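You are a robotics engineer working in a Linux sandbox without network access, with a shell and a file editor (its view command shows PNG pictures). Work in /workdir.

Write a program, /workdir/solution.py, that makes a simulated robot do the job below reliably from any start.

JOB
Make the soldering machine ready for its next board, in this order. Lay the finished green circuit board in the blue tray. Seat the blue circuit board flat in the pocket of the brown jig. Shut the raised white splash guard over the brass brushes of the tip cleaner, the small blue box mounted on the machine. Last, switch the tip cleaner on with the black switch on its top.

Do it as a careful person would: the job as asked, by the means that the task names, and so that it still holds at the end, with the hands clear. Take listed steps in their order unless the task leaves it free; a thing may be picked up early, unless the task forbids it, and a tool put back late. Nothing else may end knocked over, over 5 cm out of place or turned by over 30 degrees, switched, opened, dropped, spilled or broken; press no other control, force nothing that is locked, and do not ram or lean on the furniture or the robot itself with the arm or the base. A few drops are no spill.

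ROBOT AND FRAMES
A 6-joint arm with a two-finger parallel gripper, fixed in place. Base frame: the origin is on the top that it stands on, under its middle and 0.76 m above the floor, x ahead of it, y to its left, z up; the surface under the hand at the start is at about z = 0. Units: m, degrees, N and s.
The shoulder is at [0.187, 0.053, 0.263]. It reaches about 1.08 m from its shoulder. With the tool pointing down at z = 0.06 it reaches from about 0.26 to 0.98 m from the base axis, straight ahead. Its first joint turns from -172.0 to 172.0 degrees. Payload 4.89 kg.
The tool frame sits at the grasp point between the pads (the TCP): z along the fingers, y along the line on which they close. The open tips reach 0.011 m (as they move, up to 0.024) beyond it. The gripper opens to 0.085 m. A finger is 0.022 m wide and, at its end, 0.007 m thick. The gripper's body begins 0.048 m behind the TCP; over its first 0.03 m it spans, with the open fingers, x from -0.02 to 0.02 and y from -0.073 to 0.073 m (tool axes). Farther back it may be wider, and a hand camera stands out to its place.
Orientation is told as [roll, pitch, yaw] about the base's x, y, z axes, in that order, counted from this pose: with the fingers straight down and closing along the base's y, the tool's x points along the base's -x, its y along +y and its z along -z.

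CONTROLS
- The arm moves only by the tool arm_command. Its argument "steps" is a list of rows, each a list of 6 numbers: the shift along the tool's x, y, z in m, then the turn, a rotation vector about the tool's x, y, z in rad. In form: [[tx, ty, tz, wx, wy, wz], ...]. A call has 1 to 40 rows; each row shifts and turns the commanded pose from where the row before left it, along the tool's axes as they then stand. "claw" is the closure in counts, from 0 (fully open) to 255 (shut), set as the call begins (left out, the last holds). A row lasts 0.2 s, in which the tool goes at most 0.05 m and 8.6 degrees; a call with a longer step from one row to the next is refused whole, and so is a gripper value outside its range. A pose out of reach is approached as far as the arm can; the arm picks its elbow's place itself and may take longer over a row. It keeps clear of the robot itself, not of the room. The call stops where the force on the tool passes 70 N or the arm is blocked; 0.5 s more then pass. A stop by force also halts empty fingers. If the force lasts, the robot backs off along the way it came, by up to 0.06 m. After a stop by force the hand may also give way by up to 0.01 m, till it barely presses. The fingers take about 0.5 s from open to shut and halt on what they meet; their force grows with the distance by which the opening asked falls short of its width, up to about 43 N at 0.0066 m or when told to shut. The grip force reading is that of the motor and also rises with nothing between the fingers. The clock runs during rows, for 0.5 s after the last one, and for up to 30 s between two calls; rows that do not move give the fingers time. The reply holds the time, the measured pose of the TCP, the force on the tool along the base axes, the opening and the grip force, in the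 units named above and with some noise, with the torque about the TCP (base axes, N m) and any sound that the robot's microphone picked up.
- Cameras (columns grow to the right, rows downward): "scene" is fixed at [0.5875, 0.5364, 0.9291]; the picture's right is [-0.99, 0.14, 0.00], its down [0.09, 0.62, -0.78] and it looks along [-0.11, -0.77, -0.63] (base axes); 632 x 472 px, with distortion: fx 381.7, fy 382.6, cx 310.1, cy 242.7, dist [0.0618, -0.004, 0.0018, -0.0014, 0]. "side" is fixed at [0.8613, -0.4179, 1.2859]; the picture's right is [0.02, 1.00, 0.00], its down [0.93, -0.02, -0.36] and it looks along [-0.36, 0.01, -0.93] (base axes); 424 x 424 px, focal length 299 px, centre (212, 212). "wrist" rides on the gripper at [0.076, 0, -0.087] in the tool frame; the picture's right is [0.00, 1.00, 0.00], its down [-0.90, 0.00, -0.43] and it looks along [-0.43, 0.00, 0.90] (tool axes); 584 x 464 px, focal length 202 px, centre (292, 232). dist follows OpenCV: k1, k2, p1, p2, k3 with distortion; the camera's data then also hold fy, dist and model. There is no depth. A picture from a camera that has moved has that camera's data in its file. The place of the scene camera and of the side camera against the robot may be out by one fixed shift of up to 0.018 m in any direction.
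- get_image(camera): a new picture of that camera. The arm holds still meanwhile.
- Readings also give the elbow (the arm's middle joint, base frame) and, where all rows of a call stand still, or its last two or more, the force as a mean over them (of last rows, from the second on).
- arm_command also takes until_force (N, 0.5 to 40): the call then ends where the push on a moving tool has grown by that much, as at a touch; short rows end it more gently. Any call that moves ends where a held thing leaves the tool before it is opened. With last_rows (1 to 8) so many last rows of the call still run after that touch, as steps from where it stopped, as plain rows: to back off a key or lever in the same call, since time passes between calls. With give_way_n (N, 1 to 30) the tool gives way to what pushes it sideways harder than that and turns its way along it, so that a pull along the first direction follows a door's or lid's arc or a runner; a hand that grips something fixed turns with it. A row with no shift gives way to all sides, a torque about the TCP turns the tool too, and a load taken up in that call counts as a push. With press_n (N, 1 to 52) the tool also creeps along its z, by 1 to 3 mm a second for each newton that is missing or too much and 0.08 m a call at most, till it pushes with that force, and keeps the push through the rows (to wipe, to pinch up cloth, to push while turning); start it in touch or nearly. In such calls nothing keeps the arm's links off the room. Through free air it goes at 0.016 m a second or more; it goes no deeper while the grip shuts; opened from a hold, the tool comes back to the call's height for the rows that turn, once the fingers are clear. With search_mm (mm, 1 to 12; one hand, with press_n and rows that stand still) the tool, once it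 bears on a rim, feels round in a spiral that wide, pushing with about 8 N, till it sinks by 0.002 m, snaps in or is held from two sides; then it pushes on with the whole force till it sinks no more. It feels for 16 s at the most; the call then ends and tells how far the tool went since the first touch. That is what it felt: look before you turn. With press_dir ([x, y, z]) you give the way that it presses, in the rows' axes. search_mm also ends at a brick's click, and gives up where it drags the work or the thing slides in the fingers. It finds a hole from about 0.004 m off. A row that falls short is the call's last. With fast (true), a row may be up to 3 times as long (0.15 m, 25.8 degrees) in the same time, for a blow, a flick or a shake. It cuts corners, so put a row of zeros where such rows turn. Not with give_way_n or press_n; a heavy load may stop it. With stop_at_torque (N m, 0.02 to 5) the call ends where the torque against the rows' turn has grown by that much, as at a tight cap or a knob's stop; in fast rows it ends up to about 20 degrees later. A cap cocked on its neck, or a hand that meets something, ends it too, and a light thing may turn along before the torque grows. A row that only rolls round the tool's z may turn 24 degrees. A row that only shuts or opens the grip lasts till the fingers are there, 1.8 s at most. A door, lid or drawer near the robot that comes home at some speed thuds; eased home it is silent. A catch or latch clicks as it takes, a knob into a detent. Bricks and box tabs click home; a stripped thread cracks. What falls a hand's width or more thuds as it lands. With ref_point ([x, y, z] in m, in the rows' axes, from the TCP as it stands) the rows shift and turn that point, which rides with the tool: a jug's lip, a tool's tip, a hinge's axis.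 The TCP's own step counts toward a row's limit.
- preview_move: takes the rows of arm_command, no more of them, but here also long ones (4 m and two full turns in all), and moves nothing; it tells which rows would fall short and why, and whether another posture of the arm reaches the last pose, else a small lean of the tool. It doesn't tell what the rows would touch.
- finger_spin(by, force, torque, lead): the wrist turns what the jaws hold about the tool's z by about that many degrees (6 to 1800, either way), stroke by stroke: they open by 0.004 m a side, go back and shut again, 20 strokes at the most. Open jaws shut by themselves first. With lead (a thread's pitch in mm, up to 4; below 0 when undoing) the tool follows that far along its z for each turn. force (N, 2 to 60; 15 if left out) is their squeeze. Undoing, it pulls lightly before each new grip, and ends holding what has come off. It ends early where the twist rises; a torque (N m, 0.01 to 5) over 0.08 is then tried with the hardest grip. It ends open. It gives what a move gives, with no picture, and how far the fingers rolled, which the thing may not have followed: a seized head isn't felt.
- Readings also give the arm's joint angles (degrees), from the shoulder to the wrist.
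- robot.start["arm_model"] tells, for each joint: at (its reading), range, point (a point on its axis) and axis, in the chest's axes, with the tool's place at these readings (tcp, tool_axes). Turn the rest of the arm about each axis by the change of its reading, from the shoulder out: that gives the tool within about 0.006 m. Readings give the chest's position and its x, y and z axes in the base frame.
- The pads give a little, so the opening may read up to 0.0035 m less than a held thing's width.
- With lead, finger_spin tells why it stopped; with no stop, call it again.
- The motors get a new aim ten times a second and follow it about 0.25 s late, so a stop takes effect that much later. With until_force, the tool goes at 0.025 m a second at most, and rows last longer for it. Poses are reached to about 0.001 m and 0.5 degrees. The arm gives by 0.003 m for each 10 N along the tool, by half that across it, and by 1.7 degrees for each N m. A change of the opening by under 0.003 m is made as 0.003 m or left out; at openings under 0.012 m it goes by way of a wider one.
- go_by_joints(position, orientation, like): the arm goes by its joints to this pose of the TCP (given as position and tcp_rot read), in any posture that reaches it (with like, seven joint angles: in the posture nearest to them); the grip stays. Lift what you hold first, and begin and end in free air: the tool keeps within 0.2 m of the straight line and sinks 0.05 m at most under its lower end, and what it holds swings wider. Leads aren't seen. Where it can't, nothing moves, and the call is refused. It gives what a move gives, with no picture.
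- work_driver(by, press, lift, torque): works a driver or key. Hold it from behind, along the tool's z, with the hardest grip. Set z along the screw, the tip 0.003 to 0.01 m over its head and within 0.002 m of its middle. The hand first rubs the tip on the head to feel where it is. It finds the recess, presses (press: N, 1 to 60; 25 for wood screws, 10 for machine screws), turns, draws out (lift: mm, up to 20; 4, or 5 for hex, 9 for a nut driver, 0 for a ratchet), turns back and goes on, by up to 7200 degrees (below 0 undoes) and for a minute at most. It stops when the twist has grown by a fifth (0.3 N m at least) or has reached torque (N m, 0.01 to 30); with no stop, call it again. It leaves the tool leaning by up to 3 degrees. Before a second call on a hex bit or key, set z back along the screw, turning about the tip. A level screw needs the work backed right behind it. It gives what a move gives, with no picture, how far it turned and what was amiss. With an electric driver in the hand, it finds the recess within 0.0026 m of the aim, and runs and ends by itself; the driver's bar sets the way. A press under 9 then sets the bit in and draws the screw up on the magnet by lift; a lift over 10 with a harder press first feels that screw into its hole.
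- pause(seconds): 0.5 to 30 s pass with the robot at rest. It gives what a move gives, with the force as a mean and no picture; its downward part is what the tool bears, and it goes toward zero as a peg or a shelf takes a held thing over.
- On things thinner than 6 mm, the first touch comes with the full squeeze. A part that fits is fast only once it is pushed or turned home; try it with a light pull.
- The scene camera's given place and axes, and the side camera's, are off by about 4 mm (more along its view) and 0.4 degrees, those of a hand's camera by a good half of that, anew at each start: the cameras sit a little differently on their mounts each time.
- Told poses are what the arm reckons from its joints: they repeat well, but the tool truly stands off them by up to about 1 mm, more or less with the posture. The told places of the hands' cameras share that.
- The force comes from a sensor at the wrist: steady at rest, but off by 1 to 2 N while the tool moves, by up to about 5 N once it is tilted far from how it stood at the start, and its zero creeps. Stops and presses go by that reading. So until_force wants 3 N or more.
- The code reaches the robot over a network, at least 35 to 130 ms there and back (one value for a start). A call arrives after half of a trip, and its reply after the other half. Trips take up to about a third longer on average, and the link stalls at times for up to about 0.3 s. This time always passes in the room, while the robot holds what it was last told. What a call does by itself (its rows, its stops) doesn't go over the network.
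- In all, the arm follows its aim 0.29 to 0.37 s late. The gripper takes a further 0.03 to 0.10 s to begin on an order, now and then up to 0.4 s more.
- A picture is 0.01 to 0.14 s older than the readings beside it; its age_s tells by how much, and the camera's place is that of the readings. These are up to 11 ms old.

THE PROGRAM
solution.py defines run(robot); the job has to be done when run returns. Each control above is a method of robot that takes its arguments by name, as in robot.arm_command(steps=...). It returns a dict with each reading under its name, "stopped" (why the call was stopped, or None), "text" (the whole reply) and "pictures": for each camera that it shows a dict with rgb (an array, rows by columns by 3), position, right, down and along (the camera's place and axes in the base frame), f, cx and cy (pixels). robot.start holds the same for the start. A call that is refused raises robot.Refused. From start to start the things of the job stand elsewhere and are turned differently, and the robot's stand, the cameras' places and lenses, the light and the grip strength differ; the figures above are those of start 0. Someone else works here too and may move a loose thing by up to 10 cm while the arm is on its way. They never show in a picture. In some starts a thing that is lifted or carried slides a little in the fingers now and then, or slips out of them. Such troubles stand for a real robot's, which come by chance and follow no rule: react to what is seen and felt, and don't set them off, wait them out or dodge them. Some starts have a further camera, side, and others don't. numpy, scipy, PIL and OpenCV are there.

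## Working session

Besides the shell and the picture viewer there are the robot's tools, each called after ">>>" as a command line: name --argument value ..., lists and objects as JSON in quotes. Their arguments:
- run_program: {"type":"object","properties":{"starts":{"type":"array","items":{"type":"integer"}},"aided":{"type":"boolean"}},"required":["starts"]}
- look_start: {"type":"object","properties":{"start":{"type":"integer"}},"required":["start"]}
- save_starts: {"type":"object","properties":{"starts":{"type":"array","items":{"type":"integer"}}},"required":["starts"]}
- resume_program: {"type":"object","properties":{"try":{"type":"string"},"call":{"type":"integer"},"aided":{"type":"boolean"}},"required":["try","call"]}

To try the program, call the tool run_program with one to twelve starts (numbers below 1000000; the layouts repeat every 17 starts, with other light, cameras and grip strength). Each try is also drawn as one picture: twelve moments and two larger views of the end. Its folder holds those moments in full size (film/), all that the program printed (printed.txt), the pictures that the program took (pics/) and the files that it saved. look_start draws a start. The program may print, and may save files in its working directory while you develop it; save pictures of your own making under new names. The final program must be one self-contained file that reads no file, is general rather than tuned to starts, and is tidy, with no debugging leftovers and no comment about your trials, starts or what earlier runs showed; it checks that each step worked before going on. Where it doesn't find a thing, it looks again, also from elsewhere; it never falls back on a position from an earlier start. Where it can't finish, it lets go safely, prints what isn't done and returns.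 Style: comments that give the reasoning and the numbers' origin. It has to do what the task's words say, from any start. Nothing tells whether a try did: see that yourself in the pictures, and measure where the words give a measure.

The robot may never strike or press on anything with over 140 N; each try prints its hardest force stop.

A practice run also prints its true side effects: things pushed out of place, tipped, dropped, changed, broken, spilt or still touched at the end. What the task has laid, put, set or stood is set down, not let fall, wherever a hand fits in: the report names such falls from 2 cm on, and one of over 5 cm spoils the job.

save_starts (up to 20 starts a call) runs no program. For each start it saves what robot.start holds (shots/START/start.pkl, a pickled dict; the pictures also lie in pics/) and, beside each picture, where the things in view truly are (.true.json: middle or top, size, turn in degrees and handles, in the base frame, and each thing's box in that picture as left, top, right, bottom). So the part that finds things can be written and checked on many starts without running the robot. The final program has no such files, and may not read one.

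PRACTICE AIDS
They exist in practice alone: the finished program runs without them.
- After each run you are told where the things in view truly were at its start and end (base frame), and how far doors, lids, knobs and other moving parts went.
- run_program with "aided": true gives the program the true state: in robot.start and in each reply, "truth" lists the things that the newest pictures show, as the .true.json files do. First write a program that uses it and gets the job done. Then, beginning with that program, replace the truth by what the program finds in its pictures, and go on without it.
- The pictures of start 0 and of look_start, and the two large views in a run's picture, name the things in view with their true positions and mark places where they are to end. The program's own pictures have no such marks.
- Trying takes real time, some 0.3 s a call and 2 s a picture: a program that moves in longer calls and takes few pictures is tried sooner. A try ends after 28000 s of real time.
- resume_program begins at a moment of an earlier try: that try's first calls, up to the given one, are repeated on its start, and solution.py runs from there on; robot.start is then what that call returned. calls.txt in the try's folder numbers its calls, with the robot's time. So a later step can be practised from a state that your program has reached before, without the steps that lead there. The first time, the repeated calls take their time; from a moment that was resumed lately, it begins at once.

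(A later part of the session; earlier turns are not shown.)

```bash
cd /workdir && cat src/a_head.py src/b_things.py src/d_arm.py
```

```text
"""Make the soldering machine ready for its next board.

The fixed cameras tell roughly where things are. The wrist camera then measures
each thing just before it is handled, by fitting its outline to the picture, and
checks the result afterwards. Heights that matter are felt with the fingertips.

A pose is a pair (position, rotation matrix) in the base frame; lengths are in
metres, angles in radians. The machine's own axes are X to its side, toward the
tip cleaner, and Y toward its front.
"""
from collections import namedtuple

import cv2
import numpy as np
from scipy.optimize import least_squares
from scipy.spatial.transform import Rotation

UP = np.array([0.0, 0.0, 1.0])
DOWN = np.diag([-1.0, 1.0, -1.0])  # the tool's axes at roll = pitch = yaw = 0
DEG = np.pi / 180


class Trouble(Exception):
    """A step that cannot be finished."""


# ---------------------------------------------------------------- geometry

def turn(vector):
    return Rotation.from_rotvec(vector).as_matrix()


def turn_of(matrix):
    return Rotation.from_matrix(matrix).as_rotvec()


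def wrap(angle, period=2 * np.pi):
    return (angle + period / 2) % period - period / 2


def heading(axes):
    return np.arctan2(axes[1, 0], axes[0, 0])


def slant(axes):
    """How far a thing's z axis is from upright."""
    return np.arccos(np.clip(axes[2, 2], -1, 1))


def to_base(pose, points):
    return pose[0] + np.asarray(points, float) @ pose[1].T


def to_own(pose, points):
    return (np.asarray(points, float) - pose[0]) @ pose[1]


def ramp(value, low, high):
    return np.clip((value - low) / (high - low), 0, 1)


def rectangle(x, y):
    """Corners, anticlockwise from above, for these half sizes."""
    return np.array([(x, y, 0), (-x, y, 0), (-x, -y, 0), (x, -y, 0)], float)


# ---------------------------------------------------------------- the things
# Sizes and heights are those of the equipment, measured in wrist pictures.

def jig_walls():
    """The jig's top: four L-shaped walls round a 74.4 x 90.2 mm pocket."""
    wall = np.array([(0.0472, 0.0567, 0), (0.0113, 0.0567, 0), (0.0113, 0.0451, 0),
                     (0.0372, 0.0451, 0), (0.0372, 0.0074, 0), (0.0472, 0.0074, 0)])
    return [(wall * (x, y, 1))[::x * y] for x in (1, -1) for y in (1, -1)]


# Colours are told by a = log(R/G) and b = log(B/G), with grey at (0, 0). Each
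# ramp lies in the gap between the thing's colour and that of its surroundings.
def greenness(a, b):
    return ramp(-(a + b) / 2, 0.20, 0.34)  # the board has 0.35 to 0.8, the bench mat 0.13


def blueness(a, b):
    # Paint has 0.3 to 0.8; the second term drops the robot's paler, greener caps.
    return ramp(b - a / 2, 0.12, 0.30) * ramp(b + 0.5 * a, 0.0, 0.08)


def brownness(a, b):
    # The jig has a = 0.1 to 0.3 and b near 0; red things lie higher in a, brass lower in b.
    return ramp(a, 0.04, 0.12) * ramp(a, 0.65, 0.45) * ramp(abs(b + 0.2 * a), 0.20, 0.10)


# half: half sizes of the top; faces: its polygons; height: where it is expected;
# tint: the mix of R, G and B in which it stands out from what lies round it.
Thing = namedtuple("Thing", "name half faces height colour tint")
BOARD_HALF = (0.036, 0.044)
RINGS = rectangle(0.0315, 0.0395)
GREEN = Thing("green board", BOARD_HALF, [rectangle(*BOARD_HALF)], 0.1905, greenness, (-0.6, 1, -0.4))
BLUE = Thing("blue board", BOARD_HALF, [rectangle(*BOARD_HALF)], 0.0105, blueness, (-0.5, -0.5, 1))
TRAY = Thing("blue tray", (0.1387, 0.0555), [rectangle(0.1387, 0.0555)], 0.012, blueness, (-0.5, -0.5, 1))
JIG = Thing("jig", (0.0472, 0.0567), jig_walls(), 0.212, brownness, (1, -1, 0))
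CLEANER = Thing("tip cleaner", (0.0394, 0.0474), [rectangle(0.0394, 0.0474)], 0.252, blueness, (-0.5, -0.5, 1))

BOARD_HEIGHT = 0.0105  # of its top face over its feet
REST_HEIGHTS = np.arange(0.03, 0.26, 0.02)  # where else a fallen board's top may be

# In the tray's axes: three compartments between low ribs, on a floor 3 mm thick.
COMPARTMENTS = (0.0, 0.087, -0.087)
TRAY_FLOOR = 0.003
# In the jig's axes: the pocket's play round a board, the seated board's top, the cleaner.
POCKET_PLAY = np.array([0.0012, 0.0011])
SEATED = -0.0015
CLEANER_FROM_JIG = np.array([0.186, -0.173, 0.040])
# In the cleaner's axes: the rocker's top, and the guard's hinge under its 88 mm long arm.
SWITCH_PLACE = np.array([-0.004, -0.027, 0.005])
HINGE = np.array([-0.089, -0.047, 0.004])

# What the hand must stay clear of, as boxes (low corner, high corner).
MACHINE_BOXES = [  # in the jig's axes
    ((-0.048, -0.057, -0.04), (0.048, 0.057, 0.0)),  # the jig
    ((-0.37, -0.60, -0.30), (0.24, 0.255, -0.087)),  # the body, with its buttons
    ((0.27, -0.03, -0.30), (0.42, 0.24, 0.015)),  # the soldering station
    ((0.08, -0.23, -0.30), (0.23, -0.12, 0.135)),  # the cleaner with its raised guard
]
STAND_BOX = ((-0.20, -0.21, -0.10), (0.16, 0.14, 0.12))  # the robot's own foot, base frame


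# ---------------------------------------------------------------- the arm

# Claw counts for 85, 83, 79, 61, 40 and 0 mm. On a board, 61 mm gives the full squeeze,
# yet the fingers don't snap shut on one that slips.
OPEN, ROUND_BOARD, OFF_BOARD, HOLD, TWO_TIPS, SHUT = 0, 8, 20, 75, 140, 255
SHUT_TIPS = np.array([0.011, 0.007, 0.024])  # half sizes and reach of the shut fingers' end
# TCP heights that take a held board over the station (0.225), the jig (0.212) and the trays (0.015).
TRAVEL, OVER_JIG, SKIM = 0.27, 0.245, 0.05


def tool(yaw, lean=(0, 0, 0)):
    """The tool's axes: pointing down with this yaw, then leant by a level rotation vector."""
    return turn(lean) @ turn(yaw * UP) @ DOWN


def yaw_and_lean(axes):
    across = np.cross(-UP, axes[:, 2])
    size = np.linalg.norm(across)
    lean = across * np.arctan2(size, -axes[2, 2]) / max(size, 1e-9)
    return heading(turn(-lean) @ axes @ DOWN), lean


def hand_parts(width):
    """The corners of the fingers, their links and the body at this opening (tool frame)."""
    tip, gap = np.interp(width, [0, 0.04, 0.072, 0.085], [0.024, 0.022, 0.015, 0.011]), width / 2
    finger = [(gap, tip), (gap + 0.008, tip), (gap + 0.016, tip - 0.03), (gap, tip - 0.04)]
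    links = [(gap, tip - 0.036), (gap + 0.02, tip - 0.036), (0.075, -0.062), (0.075, -0.08), (0.006, -0.08)]
    parts = [[(x, side * y, z) for x in xs for y, z in section]
             for side in (1, -1) for xs, section in (((-0.011, 0.011), finger), ((-0.014, 0.019), links))]
    return parts + [[(x, y, z) for x in (-0.02, 0.032) for y in (-0.04, 0.04) for z in (-0.056, -0.08)]]


# The open hand with its camera and the wrist above it, for judging clearance.
HAND = np.vstack(hand_parts(0.085) + [[(x, y, z) for x in (0.05, 0.11) for y in (-0.03, 0.03) for z in (-0.06, -0.11)],
                                      [(x, y, -0.14) for x in (-0.05, 0.05) for y in (-0.05, 0.05)]])


class Arm:
    """Moves to poses in the base frame."""

    def __init__(self, robot):
        self.robot = robot
        model = robot.start["arm_model"]
        points, side = np.array(model["point"]), np.array(model["axis"][1])
        self.hub = points[0] + robot.start["chest position"]  # the shoulder's height on the first axis
        self.upper, self.fore = (np.linalg.norm(np.cross(points[b] - points[a], side)) for a, b in ((1, 3), (3, 4)))
        self.offset = (points[5] - points[0]) @ side
        self.link = np.linalg.norm(np.cross(points[6] - points[5], model["axis"][6]))
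        self.hand = (model["tcp"] - points[5]) @ model["axis"][6]
        self.read(robot.start)
        self.aim = self.pose

    def read(self, reply):
        self.reply, self.width = reply, reply["grip_width"]
        self.pose = (np.array(reply["position"], float),
                     Rotation.from_euler("xyz", reply["tcp_rot"], degrees=True).as_matrix() @ DOWN)

    def posture(self, pose):
        """The first joint, the elbow's bend and the last joint at this pose."""
        place, axes = pose
        wrist = place - self.hand * axes[:, 2] - self.hub
        first = np.arctan2(wrist[1], wrist[0]) - np.arcsin(min(1, self.offset / np.hypot(*wrist[:2])))
        side = np.array([-np.sin(first), np.cos(first), 0])
        inward = np.cross(side, axes[:, 2])
        span = np.linalg.norm(wrist + self.link * inward / np.linalg.norm(inward) - self.offset * side)
        bend = (span ** 2 - self.upper ** 2 - self.fore ** 2) / (2 * self.upper * self.fore)
        return first, np.arccos(np.clip(bend, -1, 1)), np.arctan2(side @ axes[:, 0], side @ axes[:, 1])

    def reaches(self, pose):
        """Whether the joints keep a margin to their limits (elbow 2 to 164, the others 170 and 175)."""
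        first, bend, last = self.posture(pose)
        return abs(first) < 160 * DEG and 18 * DEG < bend < 158 * DEG and abs(last) < 168 * DEG

    def follow(self, poses, step=0.045, **options):
        """Go through the poses in rows of at most step; tells whether the call was stopped."""
        place, axes = self.aim
        rows = []
        for next_place, next_axes in poses:
            shift, twist = next_place - place, turn_of(axes.T @ next_axes)
            count = int(max(np.linalg.norm(shift) / step, np.linalg.norm(twist) / (8 * DEG))) + 1
            rows += [(np.r_[shift @ axes @ turn(twist * i / count), twist] / count).tolist() for i in range(count)]
            place, axes = next_place, next_axes
        for i in range(0, len(rows), 40):
            self.read(self.robot.arm_command(steps=rows[i:i + 40], **options))
            if self.reply["stopped"]:
                break
        # Rows add to the robot's own aim, which isn't told. It lies within about 1 mm
        # of the reading, so the reckoned aim is drawn half-way to that after each move.
        LOG('   move', np.round(self.pose[0], 4), self.reply['tcp_rot'], 'err', np.round((self.pose[0]-place)*1e3, 1), np.round(turn_of(axes.T @ self.pose[1])/DEG, 1), (self.reply['stopped'] or '')[:60], self.reply['ft_force'], self.width, [l for l in self.reply['text'].split('\n') if 'heard' in l], self.reply['t'])
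        miss = np.linalg.norm(self.pose[0] - place)
        share = 0.0 if self.reply["stopped"] or miss > 0.005 or "press_n" in options else 0.5
        self.aim = (self.pose[0] + share * (place - self.pose[0]),
                    self.pose[1] @ turn(share * turn_of(self.pose[1].T @ axes)))
        if miss > 0.02 and not self.reply["stopped"] and "press_n" not in options:
            raise Trouble("the arm falls short of its aim")
        return bool(self.reply["stopped"])

    def go(self, pose, step=0.045, **options):
        return self.follow([pose], step, **options)

    def rise(self, by, step=0.02, **options):
        return self.go((self.aim[0] + by * UP, self.aim[1]), step, **options)

    def touch_down(self, depth, force):
        """Sink at 7 mm/s, so that the stop's lag adds little force; tells whether it touched."""
        return self.rise(-depth, 0.0015, until_force=force)

    def arc(self, begin, pose):
        """Poses on an arc round the first axis, turning the way that the last joint allows."""
        (yaw, lean), (end_yaw, end_lean) = yaw_and_lean(begin[1]), yaw_and_lean(pose[1])
        first, _, last = np.subtract(self.posture(pose), self.posture(begin))
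        end_yaw = yaw + first - last + wrap(end_yaw - yaw - (first - last))
        start, end = (np.r_[np.hypot(*arm[:2]), np.arctan2(arm[1], arm[0]), arm[2], y, l]
                      for arm, y, l in ((begin[0] - self.hub, yaw, lean), (pose[0] - self.hub, end_yaw, end_lean)))
        change = end - start
        length = np.linalg.norm(change[:3] * (1, max(start[0], end[0]), 1))
        count = int(max(length / 0.04, np.linalg.norm(change[3:]) / (7 * DEG))) + 1
        return [(self.hub + (r * np.cos(a), r * np.sin(a), z), tool(y, l))
                for r, a, z, y, *l in np.linspace(start, end, count + 1)[1:]]

    def grip(self, claw):
        self.read(self.robot.arm_command(steps=[[0.0] * 6] * 3, claw=claw))
        LOG('   grip', claw, self.width, self.reply['grasp_force'], [l for l in self.reply['text'].split('\n') if 'heard' in l])
```

```bash
cd /workdir && sed -n 1,330p src/e_job.py
```

```text
# ---------------------------------------------------------------- the job

# A board is held by its thin edges, so it should lie as deep between the pads as it can:
# with the TCP this far over its top, the tips (15.3 mm on) end 0.5 mm over its feet.
GRIP_DEPTH = 0.0053


class Slipped(Trouble):
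    """The board has left the fingers."""


def lifted(pose, by):
    return pose[0] + by * UP, pose[1]


def half_turns(axes):
    """Boards, jig and tray look the same turned half round."""
    return [axes, axes @ turn(np.pi * UP)]


def apart(pose, other):
    """The level distance between two poses, and the turn between them, half turns aside."""
    return np.linalg.norm((pose[0] - other[0])[:2]), abs(wrap(heading(pose[1]) - heading(other[1]), np.pi))


def compartment(tray, x):
    """A board's pose in the tray: lengthwise, which leaves 10 mm of room beside each finger."""
    return np.r_[to_base(tray, (x, 0, 0))[:2], TRAY_FLOOR + BOARD_HEIGHT], tray[1] @ turn(np.pi / 2 * UP)


def spot(view, thing, middle, reach, heights):
    """The thing's pose near middle, or None; and the likeliest place for another look, or None."""
    likeliest = (0.3, None)
    for group in heights:
        score, pose = max((search(view, thing, middle, reach, 0.003, height)[0] for height in group),
                          key=lambda found: found[0])
        LOG('  spot', thing.name, round(float(score), 2), np.round(pose[0], 3))
        if score > 0.55:  # true places score 0.7 to 0.9, the end of a longer thing about 0.5
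            found = fit([view], thing, pose, LEVEL)
            LOG('    fit', np.round(found.pose[0], 4), round(heading(found.pose[1])/DEG, 1), round(found.match, 2))
            if found.match > 0.45:
                return found.pose, pose[0]
        likeliest = max(likeliest, (score, pose[0]), key=lambda found: found[0])
    return None, likeliest[1]


def measure_board(view, board, middle, reach):
    """A board's full pose from a close view, or None."""
    score, pose = search(view, board, middle, reach, 0.002, middle[2])[0]
    outline = fit([view], board, pose, ANY_WAY)
    pose = fit_rings(view, outline.pose, ANY_WAY) if score > 0.35 else None
    LOG('  board', round(float(score), 2), round(outline.match, 2), np.round(outline.pose[0], 4), pose and (np.round(pose[0], 4), np.round(Rotation.from_matrix(pose[1]).as_euler('xyz', degrees=True), 2)))
    if pose is None and score > 0.55 and outline.match > 0.6:  # glare on the rings
        pose = outline.pose
    if pose is not None and slant(pose[1]) < 1.5 * DEG:  # no more than the noise: level is the better guess
        level = (pose[0], turn(heading(pose[1]) * UP))
        pose = fit_rings(view, level, LEVEL) or level
    return pose


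class Job:
    def __init__(self, robot):
        self.robot = robot
        self.arm = Arm(robot)
        self.casts = {name: colour_cast(picture) for name, picture in robot.start["pictures"].items()}
        self.mount = np.zeros(7)
        self.jig = self.cleaner = None
        self.held = None  # the held board's pose in the tool frame

    # ---- looking

    def view(self, camera="wrist"):
        if camera == "wrist":  # the arm lags and the picture is old: let both catch up
            self.arm.read(self.robot.pause(seconds=0.5))
            self.check_move(False)
        picture = self.robot.get_image(camera=camera)["pictures"][camera]
        SAVE(picture, camera, self)
        if camera != "wrist":
            return View(picture, self.casts[camera])
        view = View(picture, self.casts[camera], self.mount)
        for part in hand_parts(self.arm.width):
            view.hide(to_base(self.arm.pose, part))
        return view

    def view_past_board(self):
        view = self.view()
        if self.held is not None:
            view.hide(to_base(self.arm.pose, to_base(self.held, rectangle(*BOARD_HALF))))
        return view

    def look_over(self, place):
        """Take the wrist camera high over a place, to see some 0.2 m round it."""
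        out = place[:2] - self.arm.hub[:2]
        azimuth = np.arctan2(out[1], out[0])
        # The picture is widest sideways, so that side covers what the arm cannot reach over.
        radius = np.clip(np.linalg.norm(out), 0.36, 0.72)
        middle = np.r_[self.arm.hub[:2] + radius * out / np.linalg.norm(out), np.clip(place[2] + 0.23, 0.32, 0.44)]
        ahead = 0.045 if self.held is None else 0.12  # of the fingers, or of the board between them
        poses = [(middle - ahead * axes[:, 0], axes) for axes in (tool(azimuth + s * np.pi / 2) for s in (1, -1))]
        last = self.arm.posture(self.arm.aim)[2]
        self.travel(min(poses, key=lambda pose: abs(self.arm.posture(pose)[2] - last)))
        return self.view_past_board()

    def likely_places(self, thing, views, heights):
        """Up to three places that these views suggest, those that most agree on first."""
        found = [(score, pose[0]) for view in views for height in heights
                 for score, pose in search(view, thing, (0.4, 0.0), 0.9, 0.007, height, 2)
                 if score > 0.35 and 0.2 < np.linalg.norm((pose[0] - self.arm.hub)[:2]) < 1.0]
        support = [sum(score ** 2 for score, other in found if np.linalg.norm(other - place) < 0.06)
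                   for _, place in found]
        places = []
        for index in np.argsort(support)[::-1]:
            if all(np.linalg.norm((found[index][1] - place)[:2]) > 0.1 for place in places):
                places.append(found[index][1])
        return places[:3]

    def places(self, thing, near):
        """Places to look for a thing: where it was, where the cameras see it, then all round."""
        if near is not None:
            yield near
        heights = [thing.height] if near is None or thing not in (GREEN, BLUE) else [0.01, 0.135, 0.2]
        yield from self.likely_places(thing, [self.view(camera) for camera in self.casts], heights)
        for azimuth in np.array([0, 35, 70, -35, -70]) * DEG:
            view = self.look_over(self.arm.hub + (0.55 * np.cos(azimuth), 0.55 * np.sin(azimuth), 0))
            yield from self.likely_places(thing, [view], heights)

    def find(self, thing, near=None):
        """Look, from one place after another, until the wrist camera has the thing's outline."""
        heights = [[thing.height], [BOARD_HEIGHT, *REST_HEIGHTS]] if thing in (GREEN, BLUE) else [[thing.height]]
        for place in self.places(thing, near):
            for _ in range(2):
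                pose, likeliest = spot(self.look_over(place), thing, place, 0.2, heights)
                if pose is not None and not (thing is BLUE and self.on_cleaner(pose)):
                    return pose
                if likeliest is None or np.linalg.norm((likeliest - place)[:2]) < 0.04:
                    break
                place = likeliest
        raise Trouble(f"the {thing.name} is nowhere to be seen")

    def on_cleaner(self, pose):
        return np.linalg.norm(to_own(self.jig, pose[0]) - CLEANER_FROM_JIG) < 0.08

    def survey(self):
        """Find the jig, and from views all round it, how the wrist camera sits on its mount."""
        for _ in range(3):
            jig = self.find(JIG, None if self.jig is None else self.jig[0])
            self.jig = jig = (np.r_[jig[0][:2], JIG.height], jig[1])
            views = []
            azimuth, _, last = self.arm.posture(self.arm.aim)
            for share, height in zip((1, 1 / 3, -1 / 3, -1), (0.16, 0.08, 0.08, 0.08)):
                axes = tool(azimuth - np.copysign(125 * DEG, last) * share)
                self.travel((jig[0] - axes @ (0.03, 0, height), axes))
                views.append(self.view())
            found = fit(views, JIG, jig, LEVEL_AT_HEIGHT, find_mount=True)
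            LOG('  survey', np.round(found.pose[0], 4), round(heading(found.pose[1])/DEG, 2), round(found.match, 2), np.round(found.mount*1e3, 1))
            if found.match > 0.65:
                self.mount = found.mount
                # Of the jig's two like ends, Y is the one toward the robot, which works from the front.
                axes = max(half_turns(found.pose[1]), key=lambda axes: axes[:, 1] @ (self.arm.hub - jig[0]))
                self.jig = (found.pose[0], axes)
                return
        raise Trouble("the views of the jig do not agree")

    # ---- moving

    def check_move(self, stopped):
        if self.held is not None and (self.arm.width < 0.067 or "left the tool" in str(self.arm.reply["stopped"])):
            self.held = None
            raise Slipped("the board slipped out of the fingers")
        if stopped:
            raise Trouble("the hand met something on its way")

    def travel(self, pose, height=TRAVEL):
        """Go up to this height, over, and down to the pose; little shifts go straight."""
        aim, way = self.arm.aim, []
        if np.linalg.norm((pose[0] - aim[0])[:2]) > 0.02 or np.linalg.norm(turn_of(aim[1].T @ pose[1])) > 0.3:
            begin, end = (lifted(p, max(0, height - p[0][2])) for p in (aim, pose))
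            way = [begin, begin, *self.arm.arc(begin, end), end, end]  # still rows, or the arm cuts the corners
        self.check_move(self.arm.follow(way + [pose]))

    def carry(self, pose):
        """Take the held board to a pose, as low as it can go, so that a slip does least harm."""
        start, end = to_own(self.jig, [self.arm.aim[0], pose[0]])
        # The hand can turn at any height where it has 0.14 m to the machine and the robot's foot.
        free = [own[1] > 0.395 and np.linalg.norm((place - self.arm.hub)[:2]) > 0.36
                for own, place in ((start, self.arm.aim[0]), (end, pose[0]))]
        if all(free):
            self.travel(pose, SKIM)
        elif free[0] and end[1] < 0.2:
            # Climb between the two trays, then cross the machine's front over its table.
            gate, front = (np.r_[to_base(self.jig, (x, y, 0))[:2], z] for x, y, z in ((0.06, 0.42, SKIM), (0.01, 0.29, OVER_JIG)))
            self.travel((gate, pose[1]), SKIM)
            self.check_move(self.arm.follow([(front, pose[1]), lifted(pose, max(0, OVER_JIG - pose[0][2]))]))
        else:
            self.travel(pose, OVER_JIG if max(start[0], end[0]) < 0.15 else TRAVEL)

    def clearance(self, pose):
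        """The least distance from the hand at this pose to the machine and the robot's foot."""
        points = to_base(pose, HAND)
        boxes = [(to_own(self.jig, points), box) for box in MACHINE_BOXES] + [(points, STAND_BOX)]
        return min(np.maximum(low - own, own - high).max(1).min() for own, (low, high) in boxes)

    def roomiest(self, choices):
        """Of (pose, cost, ...) choices, the reachable one with the most room, up to 3 cm, less its cost."""
        def worth(choice):
            _, bend, last = self.arm.posture(choice[0])
            cramped = 0.1 * max(0, bend - 150 * DEG) + 0.001 * abs(last)
            return min(self.clearance(choice[0]), 0.03) - choice[1] - cramped

        choices = [c for c in choices if self.arm.reaches(c[0]) and self.arm.reaches(lifted(c[0], 0.06))]
        if not choices:
            raise Trouble("the place is out of reach")
        return max(choices, key=worth)

    # ---- boards

    def grasp_for(self, pose):
        """The tool's pose for a grip across the board's 72 mm, off its middle if that gives room."""
        grasps = [((to_base((pose[0], axes), (0, slide, GRIP_DEPTH)), axes @ tool(np.pi / 2)), abs(slide) / 2)
                  for axes in half_turns(pose[1]) for slide in (0, 0.02, -0.02)]
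        return self.roomiest(grasps)[0]

    def pick_up(self, board, pose):
        """Close in on the board, looking again at each stop in case it was moved; tells if it is held."""
        arm = self.arm
        arm.grip(ROUND_BOARD)
        for _ in range(3):
            self.travel(lifted(self.grasp_for(pose), 0.07))
            seen = measure_board(self.view(), board, pose[0], 0.12)
            if seen is None:
                return False
            (shift, twist), pose = apart(seen, pose), seen
            if shift < 0.01 and twist < 8 * DEG:
                break
        else:
            return False
        grasp = self.grasp_for(pose)
        self.travel(lifted(grasp, 0.06))
        blocked = arm.go(lifted(grasp, 0.017), 0.005, until_force=6)  # the tips are now 10 mm over the board
        seen = None if blocked else measure_board(self.view(), board, pose[0], 0.03)
        if seen is not None and apart(seen, pose) < (0.004,) and not arm.go(grasp, 0.002, until_force=5):
            arm.grip(HOLD)
            if abs(arm.width - 0.072) < 0.004:
                self.held = (to_own(arm.pose, seen[0]), arm.pose[1].T @ seen[1])
                self.check_move(arm.rise(0.025, 0.012))
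                return True
            arm.grip(ROUND_BOARD)
        arm.rise(0.06)
        return False

    def measure_held(self, board):
        """Renew the board's pose in the hand, since it may slide; gives the view past it."""
        view = self.view()
        pose = measure_board(view, board, to_base(self.arm.pose, self.held[0]), 0.04)
        if pose is not None:
            self.held = (to_own(self.arm.pose, pose[0]), self.arm.pose[1].T @ pose[1])
            LOG('  held', np.round(self.held[0]*1e3, 1), np.round(Rotation.from_matrix(self.held[1] @ DOWN).as_euler('xyz', degrees=True), 1))
        view.hide(to_base(self.arm.pose, to_base(self.held, rectangle(*BOARD_HALF))))
        return view

    def holding_at(self, pose):
        """The tool's poses that bring the held board to this pose, either way round."""
        return [(pose[0] - axes @ self.held[1].T @ self.held[0], axes @ self.held[1].T) for axes in half_turns(pose[1])]

    def nearest_holding(self, pose):
        return max(self.holding_at(pose), key=lambda held: held[1][:, 0] @ self.arm.aim[1][:, 0])

    def release(self):
        self.arm.grip(OFF_BOARD)
        self.held = None
        self.arm.rise(0.012, 0.004)
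        self.arm.rise(0.05, claw=OPEN)

    def drag(self, pose, goal):
        """Slide a board toward a goal under two fingertips, whose rubber grips better than its feet."""
        arm = self.arm
        arm.grip(TWO_TIPS)
        over, _, axes = self.roomiest([((pose[0] + 0.022 * UP, tool(heading(axes) + np.pi / 2)), 0, axes)
                                       for axes in half_turns(pose[1])])
        self.travel(lifted(over, 0.03))
        if arm.go(lifted(over, 0.012), 0.01, until_force=5) or arm.touch_down(0.022, 3):
            shift = np.r_[(goal[0] - pose[0])[:2], 0]
            twist = turn(wrap(heading(goal[1]) - heading(axes), np.pi) * UP)
            arm.go((arm.aim[0] + shift, twist @ arm.aim[1]), max(np.linalg.norm(shift) / 20, 0.0005), press_n=4)
        arm.rise(0.012, 0.004)
        arm.rise(0.04, claw=OPEN)

    def find_tray(self, tray=None):
        place, axes = self.find(TRAY, tray and tray[0])
        return np.r_[place[:2], TRAY.height], axes

    def lay_in_tray(self, tray):
        """Set the held green board down on the floor of a compartment; gives the tray's pose."""
        arm = self.arm
        for _ in range(4):
            pose, _, x = self.roomiest([(pose, 0.05 * abs(x), x)
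                                        for x in COMPARTMENTS for pose in self.holding_at(compartment(tray, x))])
            self.carry(lifted(pose, 0.06))
            found = fit([self.measure_held(GREEN)], TRAY, tray, LEVEL_AT_HEIGHT)
            LOG('  tray', np.round(found.pose[0], 4), round(heading(found.pose[1])/DEG, 2), round(found.match, 2), x)
            if found.match < 0.5 or apart(found.pose, tray) > (0.008,):
                tray = self.find_tray(tray)
                continue
            tray = found.pose
            pose = self.nearest_holding(compartment(tray, x))
            self.check_move(arm.go(lifted(pose, 0.014), 0.005, until_force=6))
            touched = arm.touch_down(0.024, 3)
            self.check_move(False)
            LOG('  tray touch', touched, round(arm.pose[0][2] - pose[0][2], 4))
            if touched and arm.pose[0][2] < pose[0][2] + 0.005:  # the rim would stop it 9 mm higher
                self.release()
                return tray
        raise Trouble("the green board does not come down on the tray's floor")

    def lies_in_tray(self, pose, tray):
        corners = to_own(tray, to_base(pose, rectangle(*BOARD_HALF)))
        return (abs(corners[:, :2]) < TRAY.half).all() and slant(pose[1]) < 4 * DEG and pose[0][2] < 0.018

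    def green_to_tray(self):
        tray = self.find_tray()
        near = None
        for _ in range(6):
            pose = self.find(GREEN, near)
            near = pose[0]
            try:
                if not self.pick_up(GREEN, pose):
                    continue
                tray = self.lay_in_tray(tray)
            except Slipped:
```

```bash
cd /workdir && sed -n 330,560p src/e_job.py
```

```text
            except Slipped:
                near = self.after_slip()
                continue
            near = np.r_[self.arm.pose[0][:2], TRAY_FLOOR + BOARD_HEIGHT]
            pose = measure_board(self.view(), GREEN, near, 0.05)
            tray = self.find_tray(tray)
            if pose is not None and self.lies_in_tray(pose, tray):
                return
        raise Trouble("the green board is not in the tray")

    def after_slip(self):
        """Open the hand and let the board come to rest; gives the place to look first."""
        LOG('SLIPPED', np.round(to_own(self.jig, self.arm.pose[0]), 3))
        self.arm.rise(0.03)
        self.arm.grip(OPEN)
        self.arm.read(self.robot.pause(seconds=1.0))
        return np.r_[self.arm.pose[0][:2], min(self.arm.pose[0][2], GREEN.height)]

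    def overhang(self, pose):
        """By how much the board's worst corner is outside the pocket's opening; below 0 it fits."""
        corners = abs(to_own(self.jig, to_base(pose, rectangle(*BOARD_HALF)))[:, :2])
        return (corners - BOARD_HALF - POCKET_PLAY).max()

    def over_pocket(self):
        return self.roomiest([(pose, 0) for pose in self.holding_at(lifted(self.jig, 0.028))])[0]

    def seat_in_jig(self):
        """Bring the held blue board over the pocket until the fingertips rest on its walls, and let go.

        The fingers don't fit into the pocket, so the board sinks the last 11 mm by itself.
        It has 1 mm of play, about what the arm's moves scatter by: so board and jig are
        measured in one picture and the hand comes down anew until they line up.
        """
        arm = self.arm
        self.carry(self.over_pocket())
        down, tries = False, 0
        for _ in range(20):
            found = fit([self.measure_held(BLUE)], JIG, self.jig, LEVEL, reaches=(4, 2))
            LOG('  jig', np.round(found.pose[0], 4), round(heading(found.pose[1])/DEG, 2), round(found.match, 2))
            if found.match < 0.4 or apart(found.pose, self.jig) > (0.003,):
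                jig = self.find(JIG, self.jig[0])
                self.jig = (jig[0], max(half_turns(jig[1]), key=lambda axes: axes[:, 1] @ self.jig[1][:, 1]))
                self.travel(self.over_pocket())
                down = False
                continue
            self.jig = found.pose
            board = (to_base(arm.pose, self.held[0]), arm.pose[1] @ self.held[1])
            LOG('  rel', np.round(to_own(self.jig, board[0])*1e3, 2), round(wrap(heading(board[1])-heading(self.jig[1]), np.pi)/DEG, 2), 'overhang', round(self.overhang(board)*1e3, 2), down)
            if down and self.overhang(board) < -0.0006 + 0.00005 * tries:
                self.release()
                return
            if down:
                tries += 1
                self.check_move(arm.rise(0.009))
            self.check_move(arm.go(self.nearest_holding(lifted(self.jig, 0.019)), 0.01))
            down = arm.go(self.nearest_holding(lifted(self.jig, -0.005)), 0.0015, until_force=3)
            self.check_move(False)
        raise Trouble("the blue board does not line up with the pocket")

    def is_seated(self, pose):
        """With one edge on a wall, a board leans by 2 degrees and its middle is 1.6 mm higher."""
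        corners = to_own(self.jig, to_base(pose, rectangle(*BOARD_HALF)))
        LOG('  seated?', np.round(corners*1e3, 1).tolist())
        return self.overhang(pose) < 0.0005 and corners[:, 2].max() < SEATED + 0.0017

    def settle_in_jig(self):
        """Look at a board that lies on the jig, and ease it into the pocket; tells whether it is seated."""
        for attempt in range(6):
            self.travel(self.roomiest([((self.jig[0] + axes @ (0, -0.015, 0.06), axes @ tool(np.pi / 2)), 0)
                                       for axes in half_turns(self.jig[1])])[0], OVER_JIG)
            view = self.view()
            pose = fit_rings(view, lifted(self.jig, SEATED), ANY_WAY) or measure_board(view, BLUE, self.jig[0], 0.06)
            if pose is None or apart(pose, self.jig)[0] > 0.03 or apart(pose, self.jig)[1] > 35 * DEG:
                return False
            view.hide(to_base(pose, rectangle(*BOARD_HALF)))
            self.jig = fit([view], JIG, self.jig, LEVEL_AT_HEIGHT, reaches=(2,)).pose
            if self.is_seated(pose):
                return True
            # Aim past the middle, more each time: the fingers give, and the pocket's wall stops the board.
            beyond = np.r_[(self.jig[0] - pose[0])[:2], 0]
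            beyond *= (0.001 + 0.0005 * attempt) / np.linalg.norm(beyond)
            self.drag(pose, (self.jig[0] + beyond, self.jig[1]))
        return False

    def blue_to_jig(self):
        near = None
        for _ in range(8):
            pose = self.find(BLUE, near)
            near = pose[0]
            try:
                if not self.pick_up(BLUE, pose):
                    continue
                self.seat_in_jig()
                near = self.jig[0]
            except Slipped:
                near = self.after_slip()
            if np.linalg.norm((near - self.jig[0])[:2]) < 0.1 and self.settle_in_jig():
                return
        raise Trouble("the blue board is not seated")

    # ---- the tip cleaner

    def cleaner_axes(self, cleaner):
        """The tool's axes for guard and switch.

        The fingers lean away from the machine's front, which gives the reach, and toward X,
        so that their end slopes more than the rocker (12 degrees) and presses one half only.
        Their narrow side faces the way that the guard swings.
        """
        places = to_base(cleaner, [HINGE + (0, -0.025, 0.14), SWITCH_PLACE + (0, 0, 0.06), (-0.04, 0.08, 0.16)])
        for twist in np.array([0, 20, -20, 40, -40]) * DEG:
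            for lean in np.arange(25, 46, 2.5) * DEG:
                along = cleaner[1] @ (0.6 * np.sin(lean), -0.8 * np.sin(lean), -np.cos(lean))
                back = np.cross(along, cleaner[1][:, 0])
                back /= np.linalg.norm(back)
                axes = np.c_[back, np.cross(along, back), along] @ turn(twist * UP)
                if all(self.arm.reaches((place, axes)) for place in places):
                    return axes
        raise Trouble("the tip cleaner is out of reach")

    def view_cleaner(self, shift=(0, 0, 0)):
        """From in front of the guard and 7 cm over it, the camera looks down on the cleaner."""
        self.travel((to_base(self.cleaner, np.add((-0.04, 0.08, 0.16), shift)), self.cleaner_axes(self.cleaner)))
        return self.view()

    def find_cleaner(self):
        self.cleaner = (to_base(self.jig, CLEANER_FROM_JIG), self.jig[1])
        self.arm.rise(max(0, 0.40 - self.arm.aim[0][2]), 0.045)  # over the raised guard's 0.345
        for shift in ((0, 0, 0), (0, 0.05, 0), (0.04, 0.1, 0.03)):
            view = self.view_cleaner(shift)
            score, (place, _) = search(view, CLEANER, self.cleaner[0], 0.14, 0.002, CLEANER.height)[0]
            found = fit([view], CLEANER, (place, self.cleaner[1]), LEVEL_AT_HEIGHT)
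            LOG('  cleaner', round(float(score), 2), round(found.match, 2), np.round(to_own(self.jig, found.pose[0])*1e3, 1))
            if score > 0.5 and found.match > 0.45:
                self.cleaner = found.pose
                return
        raise Trouble("the tip cleaner is nowhere to be seen")

    def patch(self, view, xs, ys, z):
        """The pixels of a level rectangle given in the cleaner's axes."""
        x, y = np.meshgrid(np.arange(*xs, 0.001), np.arange(*ys, 0.001))
        return view.project(to_base(self.cleaner, np.dstack([x, y, np.full_like(x, z)])))

    def shut_guard(self):
        """Reach behind the guard with shut fingers, lead it round its hinge and feel it lie flat."""
        arm = self.arm
        self.find_cleaner()
        arm.grip(SHUT)
        axes = self.cleaner_axes(self.cleaner)

        def edge_at(y, z):
            """The pose with the fingers' leading edge at this place from the hinge."""
            return to_base(self.cleaner, HINGE + (0, y, z)) - axes @ (SHUT_TIPS * (-1, 0, 1)), axes

        for _ in range(3):
            self.check_move(arm.go(edge_at(0.06, 0.12)))
            self.check_move(arm.go(edge_at(-0.025, 0.115), 0.03))
            self.check_move(arm.go(edge_at(-0.025, 0.072), 0.005, until_force=8))
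            # The edge runs 72 mm from the hinge, and 2 mm off the guard's plane for its thickness.
            angles = np.arange(100, 9, -5) * DEG + 0.002 / 0.072
            arm.follow([edge_at(0.072 * np.cos(a), 0.072 * np.sin(a)) for a in angles], 0.005, until_force=12)
            touched = arm.touch_down(0.022, 4)
            height = arm.pose[0][2] - edge_at(0.072, 0)[0][2]
            arm.rise(0.05)
            view = self.view_cleaner()
            plate = view.sample(view.ratios, self.patch(view, (-0.086, -0.067), (-0.035, 0.008), 0.006))
            white = (abs(plate).max(2) < 0.2).mean()  # the brass under it has b near -0.7
            LOG('  guard', touched, round(height, 4), round(white, 2))
            if touched and height < 0.008 and white > 0.8:
                return
        raise Trouble("the splash guard does not lie shut")

    def find_rocker(self):
        """The place between the rocker's marks, in the cleaner's axes, from a view beside the fingers."""
        axes = self.cleaner_axes(self.cleaner)
        for shift in ((-0.015, 0.04, 0.055), (-0.005, 0.05, 0.065), (-0.03, 0.035, 0.05)):
            self.check_move(self.arm.go((to_base(self.cleaner, SWITCH_PLACE + shift), axes), 0.03))
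            likeness, place = rocker_marks(self.view(), (to_base(self.cleaner, SWITCH_PLACE), self.cleaner[1]))
            LOG('  rocker', round(float(likeness), 2), np.round(place*1e3, 2))
            if likeness > 0.6:
                return SWITCH_PLACE + place
        raise Trouble("the switch is nowhere to be seen")

    def switch_on(self):
        """Press the rocker's raised half, marked I, with the fingers' lowest corner.

        The rocker's pivot lies 5 mm under its top. So a straight push would jam by friction,
        and the push slants outward instead; and as it tips, its marks move 2.2 mm that way.
        """
        arm = self.arm
        axes = self.cleaner_axes(self.cleaner)
        corner = min((axes @ (SHUT_TIPS * (x, y, 1)) for x in (1, -1) for y in (1, -1)), key=lambda c: c[2])
        push = self.cleaner[1] @ (-0.5, 0, -0.87)
        off = self.find_rocker()
        for x, y, force in ((-0.0055, 0, 7), (-0.004, -0.0015, 10), (-0.007, 0.0015, 10)):  # it tips at 3.5 N
            place = to_base(self.cleaner, off + (x, y, 0)) - corner
            self.check_move(arm.follow([(place - 0.03 * push, axes), (place - 0.007 * push, axes)], 0.015))
            arm.go((place + 0.014 * push, axes), 0.0012, until_force=force)
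            arm.rise(0.03)
            if self.find_rocker()[0] < off[0] - 0.0012:
                return
        raise Trouble("the switch does not stay on")

    def withdraw(self):
        """Set down what is still held, where it can rest, and lift the hand clear."""
        arm = self.arm
        if self.held is not None:
            arm.rise(-arm.aim[0][2], 0.004, until_force=4)
            self.release()
        arm.rise(max(0, 0.42 - arm.aim[0][2]), 0.04)


def run(robot):
    job = Job(robot)
    steps = [("measure the machine", job.survey),
             ("lay the green board in the blue tray", job.green_to_tray),
             ("seat the blue board in the jig", job.blue_to_jig),
             ("shut the splash guard", job.shut_guard),
             ("switch the tip cleaner on", job.switch_on),
             ("take the hand away", job.withdraw)]
    for index, (name, step) in enumerate(steps):
        try:
            step()
        except (Trouble, robot.Refused) as trouble:
            print(f"Stopped: {trouble}. Not done: {'; '.join(name for name, _ in steps[index:])}.")
            try:
                job.withdraw()
            except (Trouble, robot.Refused) as trouble:
                print(f"The hand could not withdraw: {trouble}.")
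            return
        print(f"Done: {name}.")
```

```bash
cd /workdir && cat src/c_vision.py; cat tools.py summ.py build.py src/z_debug.py; ls runs/016_start16 runs/016_start16/pics | head -80
```

```text
# ---------------------------------------------------------------- pictures

def log_ratios(rgb):
    logs = np.log(rgb + 8)  # the 8 keeps the grain of dark pixels from looking like colour
    return logs[..., [0, 2]] - logs[..., 1:2]


def colour_cast(picture):
    """The log ratios of grey, from the bright and dull pixels (walls, machine, floor)."""
    rgb = picture["rgb"].astype(np.float32)
    ratios, light = log_ratios(rgb), rgb.mean(2)
    grey = (light > np.percentile(light, 60)) & (rgb.max(2) < 247) & (abs(ratios).max(2) < 0.3)
    return np.median(ratios[grey], 0) if grey.any() else np.zeros(2, np.float32)


class View:
    """A picture with its camera."""

    def __init__(self, picture, cast, mount=None):
        self.picture = picture
        self.rgb = cv2.GaussianBlur(picture["rgb"].astype(np.float32), (0, 0), 0.7)
        self.ratios = log_ratios(self.rgb) - cast
        self.place = np.array(picture["position"], float)
        self.axes = turn(turn_of(np.array([picture[k] for k in ("right", "down", "along")], float).T))
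        self.mount = np.zeros(7) if mount is None else mount
        self.clear = np.zeros(self.rgb.shape[:2], np.float32)
        self.clear[3:-3, 3:-3] = 1

    def hide(self, points):
        """Mark what lies behind the body with these corners, and a margin, as blocked."""
        polygon = [cv2.convexHull(np.round(self.project(points)).astype(np.int32))]
        cv2.fillPoly(self.clear, polygon, 0)
        cv2.polylines(self.clear, polygon, True, 0, 5)

    def project(self, points, mount=None):
        """Pixels of base points. mount: the camera's shift (3), turn (3) and zoom against its data."""
        mount = self.mount if mount is None else mount
        seen = ((points - self.place) @ self.axes - mount[:3]) @ turn(mount[3:6])
        depth = np.maximum(seen[..., 2], 1e-3)
        x, y = np.clip(seen[..., 0] / depth, -2, 2), np.clip(seen[..., 1] / depth, -2, 2)
        k1, k2, p1, p2, k3 = self.picture.get("dist", [0] * 5)
        r = x * x + y * y
        gain = 1 + r * (k1 + r * (k2 + r * k3))
        x, y = x * gain + 2 * p1 * x * y + p2 * (r + 2 * x * x), y * gain + 2 * p2 * x * y + p1 * (r + 2 * y * y)
        f = np.array([self.picture["f"], self.picture.get("fy", self.picture["f"])]) * (1 + mount[6])
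        return np.stack([x, y], -1) * f + (self.picture["cx"] - 0.5, self.picture["cy"] - 0.5)

    @staticmethod
    def sample(image, pixels):
        grid = pixels.reshape(len(pixels), -1, 2).astype(np.float32)
        values = cv2.remap(image, grid, None, cv2.INTER_LINEAR)
        return values.reshape(pixels.shape[:-1] + image.shape[2:])

    def coloured(self, thing):
        return thing.colour(self.ratios[..., 0], self.ratios[..., 1]).astype(np.float32) * self.clear


def search(view, thing, middle, reach, cell, height, count=1):
    """The best places for the thing's top at this height, as (score, pose).

    The picture is redrawn as a map of that plane. A place scores by how much of the
    thing's rectangle has its colour, less the same for a band round it: 1 at best.
    """
    band = 0.016
    span = int((np.hypot(*thing.half) + 1.5 * band) / cell)
    u, v = np.meshgrid(*[np.arange(-span, span + 1) * cell] * 2)
    steps = np.arange(-int(reach / cell) - span, int(reach / cell) + span + 1) * cell
    x, y = np.meshgrid(middle[0] + steps, middle[1] + steps)
    plane = np.dstack([x, y, np.full_like(x, height)])
    colour = view.sample(view.coloured(thing), view.project(plane))
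    plane = plane[span:-span, span:-span]
    yaws = np.arange(0, np.pi, max(2 * cell / np.hypot(*thing.half), 3 * DEG))
    scores = []
    for yaw in yaws:
        c, s = np.cos(yaw), np.sin(yaw)
        out = np.maximum(abs(c * u + s * v) - thing.half[0], abs(c * v - s * u) - thing.half[1])
        inner = ramp(out, cell / 2, -cell / 2)
        outer = ramp(out, band + cell, band) - inner
        kernel = inner / inner.sum() - outer / outer.sum()
        scores.append(cv2.matchTemplate(colour, kernel.astype(np.float32), cv2.TM_CCORR))
    best, which = np.max(scores, 0), np.argmax(scores, 0)
    found = []
    for _ in range(count):
        at = np.unravel_index(best.argmax(), best.shape)
        found.append((best[at], (plane[at], turn(yaws[which[at]] * UP))))
        best = np.where(np.linalg.norm(plane - plane[at], axis=2) < 2 * min(thing.half), -1, best)
    return found


def edge_points(view, thing, pose, reach, by_tint):
    """Look across the thing's outline, every 3 pixels, for the picture's edge.

    Gives the outline's points (own frame), the edge pixels, the outward normals and
    whether an edge was found within reach pixels; hidden points are left out.
    """
    points, ahead = [], []
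    for face in thing.faces:
        for start, end in zip(face, np.roll(face, -1, 0)):
            length = np.linalg.norm(np.diff(view.project(to_base(pose, [start, end])), axis=0))
            if length > 6:  # the last 2.5 pixels at a corner are blurred by the next side
                share = np.linspace(2.5 / length, 1 - 2.5 / length, int(length / 3))[:, None]
                points.append(start + share * (end - start))
                ahead.append(points[-1] + 0.01 * (end - start))
    if not points:
        return np.zeros((0, 3)), np.zeros((0, 2)), np.zeros((0, 2)), np.zeros(0, bool)
    points = np.vstack(points)
    pixels = view.project(to_base(pose, points))
    along = view.project(to_base(pose, np.vstack(ahead))) - pixels
    along /= np.linalg.norm(along, axis=1, keepdims=True) + 1e-9
    normals = along[:, ::-1] * (-1, 1)
    steps = np.arange(-reach - 0.5, reach + 0.6, 0.25)
    lines = pixels[:, None] + steps[:, None] * normals[:, None]
    profile = sum(view.sample(view.rgb, lines + k * along[:, None]) for k in (-1, 0, 1)) / 3
    fall, steps = profile[:, :-4] - profile[:, 4:], steps[2:-2]
    strength = fall @ thing.tint if by_tint else np.linalg.norm(fall, axis=2)
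    top, peak = strength.max(1, keepdims=True), strength.argmax(1)
    weight = np.maximum(strength - 0.6 * top, 0) * (abs(steps - steps[peak, None]) < 1.6)
    offset = weight @ steps / (weight.sum(1) + 1e-9)
    found = (peak > 0) & (peak < len(steps) - 1) & (top[:, 0] > 2)  # grey levels a pixel
    shown = view.sample(view.clear, pixels) > 0.99
    return points[shown], (pixels + offset[:, None] * normals)[shown], normals[shown], found[shown]


# How far a fit may stray from its guess for the cost of one edge point: x, y, z, roll, pitch, yaw.
LEVEL = np.array([0.05, 0.05, 0.02, 1e-5, 1e-5, 1])
LEVEL_AT_HEIGHT = np.array([0.05, 0.05, 1e-6, 1e-5, 1e-5, 1])
ANY_WAY = np.array([0.05, 0.05, 0.02, 0.2, 0.2, 1])
# The same for the wrist camera's mount: a few mm, a third of a degree, 1 % of zoom.
MOUNT_PLAY = np.array([0.003] * 3 + [0.005] * 3 + [0.01])

Fit = namedtuple("Fit", "pose match mount")


def fit(views, thing, pose, play, reaches=(8, 4, 2), find_mount=False):
    """Move the outline from a guessed pose on to the edges in these views.

    The colour's edges lead it in from reaches pixels away; the sharper edges of all
    channels settle it. match is the share of the visible outline that lies on an edge.
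    """
    def unpack(x):
        return (pose[0] + x[:3], turn(x[3:6]) @ pose[1]), x[6:] if find_mount else None

    def misses(x, edges):
        moved, mount = unpack(x)
        return np.concatenate([((view.project(to_base(moved, points[found]), mount) - pixels[found])
                                * normals[found]).sum(1)
                               for view, (points, pixels, normals, found) in zip(views, edges)])

    play = np.r_[play, MOUNT_PLAY] if find_mount else play
    x = np.r_[np.zeros(6), views[0].mount][:len(play)]
    for reach, by_tint in [(r, True) for r in reaches] + [(1.5, False)] * 2:
        edges = [edge_points(view, thing, unpack(x)[0], reach, by_tint) for view in views]
        if sum(e[3].sum() for e in edges) < 20:
            return Fit(pose, 0.0, views[0].mount)
        x = play * least_squares(lambda z: np.r_[misses(z * play, edges), 0.3 * z], x / play,
                                 loss="cauchy", f_scale=max(0.3, reach / 6), max_nfev=30).x
        if find_mount:
            for view in views:
                view.mount = x[6:]
    near = 0.6 + 0.0003 * views[0].picture["f"] / np.linalg.norm(views[0].place - pose[0])  # grain and sizes' error
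    match = (abs(misses(x, edges)) < near).sum() / sum(len(e[0]) for e in edges)
    return Fit(unpack(x)[0], match, views[0].mount)


def ring_pixels(view, pose):
    """A board's silver corner rings, near where this pose puts them: (own points, pixels)."""
    cell = 0.00015
    x, y = np.meshgrid(*[np.arange(-40, 41) * cell] * 2)
    ring = np.exp(-((np.hypot(x, y)[20:-20, 20:-20] - 0.0019) / 0.0006) ** 2).astype(np.float32)
    points, pixels = [], []
    for point in RINGS:
        patch = view.project(to_base(pose, point + np.dstack([x, y, 0 * x])))
        likeness = cv2.matchTemplate(view.sample(view.rgb, patch)[..., 0], ring, cv2.TM_CCOEFF_NORMED)
        weight = np.maximum(likeness - (likeness.max() - 0.05), 0)
        pixel = np.tensordot(weight / weight.sum(), patch[20:-20, 20:-20], 2)
        if likeness.max() > 0.45 and view.sample(view.clear, pixel[None])[0] > 0.99:
            points.append(point)
            pixels.append(pixel)
    return np.reshape(points, (-1, 3)), np.reshape(pixels, (-1, 2))


def fit_rings(view, pose, play):
    """Settle a board's pose on its rings, or None if fewer than three agree.

    Unlike the outline, the rings are not shifted by the board's rim or its shadow.
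    """
    def moved(z):
        return pose[0] + z[:3] * play[:3], turn(z[3:] * play[3:]) @ pose[1]

    points, pixels = ring_pixels(view, pose)
    if len(points) < 3:
        return None
    best = least_squares(lambda z: np.r_[(view.project(to_base(moved(z), points)) - pixels).ravel(), 0.3 * z],
                         np.zeros(6))
    return moved(best.x) if abs(best.fun[:-6]).max() < 0.6 else None



def rocker_marks(view, pose):
    """Find the rocker's white I and O, 8.8 mm apart along x: (likeness, their middle in the pose's axes)."""
    cell = 0.0002
    x, y = np.meshgrid(np.arange(-100, 101) * cell, np.arange(-80, 81) * cell)
    marks = (abs(x + 0.0044) < 0.001) & (abs(y) < 0.003) | (abs(np.hypot(x - 0.0044, y) - 0.0018) < 0.0008)
    inner = np.s_[60:-60, 60:-60]
    marks = cv2.GaussianBlur(marks[inner].astype(np.float32), (0, 0), 4)
    plane = np.dstack([x, y, 0 * x])
    red = view.sample(view.rgb, view.project(to_base(pose, plane)))[..., 0]  # the blue top is dark in red
    likeness = cv2.matchTemplate(red, marks, cv2.TM_CCOEFF_NORMED)
    row, column = np.unravel_index(likeness.argmax(), likeness.shape)
    return likeness.max(), plane[row + len(marks) // 2, column + marks.shape[1] // 2]
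import numpy as np, cv2, pickle, json
from mont import mont
def load(f):
    if f.endswith('.pkl'):
        r=pickle.load(open(f,'rb')); return list(r['pictures'].values())[0]
    d=json.load(open(f.replace('.png','.json'))); d={k:(np.array(v) if isinstance(v,list) else v) for k,v in d.items()}
    d['rgb']=cv2.imread(f)[...,::-1].copy(); return d
def proj(c,P):
    d=np.asarray(P,float)-c['position']; z=d@c['along']; x=d@c['right']/z; y=d@c['down']/z
    if 'dist' in c:
        k1,k2,p1,p2,k3=c['dist']; r=x*x+y*y; g=1+r*(k1+r*(k2+r*k3))
        x,y=x*g+2*p1*x*y+p2*(r+2*x*x), y*g+p1*(r+2*y*y)+2*p2*x*y
    return np.stack([c['cx']+c['f']*x, c['cy']+c.get('fy',c['f'])*y],-1)
def rect(c,o,yaw,half,res,ex=None,ey=None,grid=0.01,gain=1):
    n=int(2*half/res); a=(np.arange(n)+.5)*res-half
    if ex is None:
        ex=np.array([np.cos(np.radians(yaw)),np.sin(np.radians(yaw)),0]); ey=np.array([-ex[1],ex[0],0])
    P=np.array(o)+a[None,:,None]*ex-a[:,None,None]*ey
    uv=proj(c,P).astype(np.float32)-.5
    im=cv2.remap(c['rgb'][...,::-1],uv[...,0],uv[...,1],cv2.INTER_CUBIC)
    im=np.clip(im.astype(float)*gain,0,255).astype(np.uint8)
    if grid:
        for g in np.arange(-np.floor(half/grid),np.floor(half/grid)+1)*grid:
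            k=int(round((g+half)/res))
            for h in np.arange(-np.floor(half/grid),np.floor(half/grid)+1)*grid:
                m=int(round((h+half)/res)); cv2.circle(im,(k,m),1 if (g or h) else 3,(0,255,255),-1)
    return im
import sys,glob,re
for d in sorted(glob.glob(f'/workdir/runs/{sys.argv[1]}_start*'),key=lambda d:int(d.split('start')[1])):
    L=open(d+'/log.txt').read().split('\n')
    held=[re.search(r'held \[\s*(\S+)\s+(\S+)\s+(\S+?)\s*\]',l)[3] for l in L if l.startswith('  held')]
    g=lambda k:[l for l in L if l.startswith(k)]
    print(d.split('start')[1],'pics',len(g('  pic')),'held',' '.join(held),'| slips',[l[8:] for l in g('SLIP')],'| tray',[l.split()[-2] for l in g('  tray [')],
      '| over',[l.split()[-2] for l in g('  rel')],'| seat',[max(c[2] for c in eval(l[10:])) for l in g('  seated?')],'| cl',[l.split()[1:3] for l in g('  cleaner')],'| guard',[l.split()[2] for l in g('  guard')],'| rock',[l[9:] for l in g('  rocker')])
import sys,re
src=''.join(open(f'/workdir/src/{n}.py').read() for n in ('a_head','b_things','c_vision','d_arm','e_job'))
if 'final' in sys.argv:
    src=''.join(l for l in src.splitlines(True) if not re.match(r'\s*(LOG|SAVE)\(',l))
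else:
    src+=open('/workdir/src/z_debug.py').read()
    for a in sys.argv[1:]: src+=open(f'/workdir/src/{a}.py').read()
open('/workdir/solution.py','w').write(src); compile(src,'s','exec')

import pickle
_LOG = []
def LOG(*a):
    _LOG.append(' '.join(str(x) for x in a))
    open('log.txt', 'w').write('\n'.join(_LOG) + '\n')
_N = [0]
def SAVE(picture, camera, job):
    _N[0] += 1
    pickle.dump(dict(pictures={camera: picture}, pose=job.arm.pose, width=job.arm.width, mount=job.mount, cast=job.casts[camera], held=job.held, jig=job.jig), open(f'p{_N[0]:03d}.pkl', 'wb'))
    LOG(f'  pic {_N[0]} {camera} t={job.arm.reply["t"]}')
runs/016_start16:
calls.txt
film
film.png
log.txt
p001.pkl
p002.pkl
p003.pkl
p004.pkl
p005.pkl
p006.pkl
p007.pkl
p008.pkl
p009.pkl
p010.pkl
p011.pkl
p012.pkl
p013.pkl
p014.pkl
p015.pkl
p016.pkl
p017.pkl
p018.pkl
p019.pkl
pics
printed.txt
solution.py

runs/016_start16/pics:
000_scene.json
000_scene.png
000_side.json
000_side.png
000_wrist.json
000_wrist.png
001_scene.json
001_scene.png
003_wrist.json
003_wrist.png
004_side.json
004_side.png
008_wrist.json
008_wrist.png
011_wrist.json
011_wrist.png
015_wrist.json
015_wrist.png
019_wrist.json
019_wrist.png
023_wrist.json
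023_wrist.png
024_scene.json
024_scene.png
026_wrist.json
026_wrist.png
027_side.json
027_side.png
031_wrist.json
031_wrist.png
032_scene.json
032_scene.png
034_wrist.json
034_wrist.png
035_side.json
035_side.png
039_wrist.json
039_wrist.png
044_wrist.json
044_wrist.png
049_wrist.json
049_wrist.png
057_wrist.json
057_wrist.png
```

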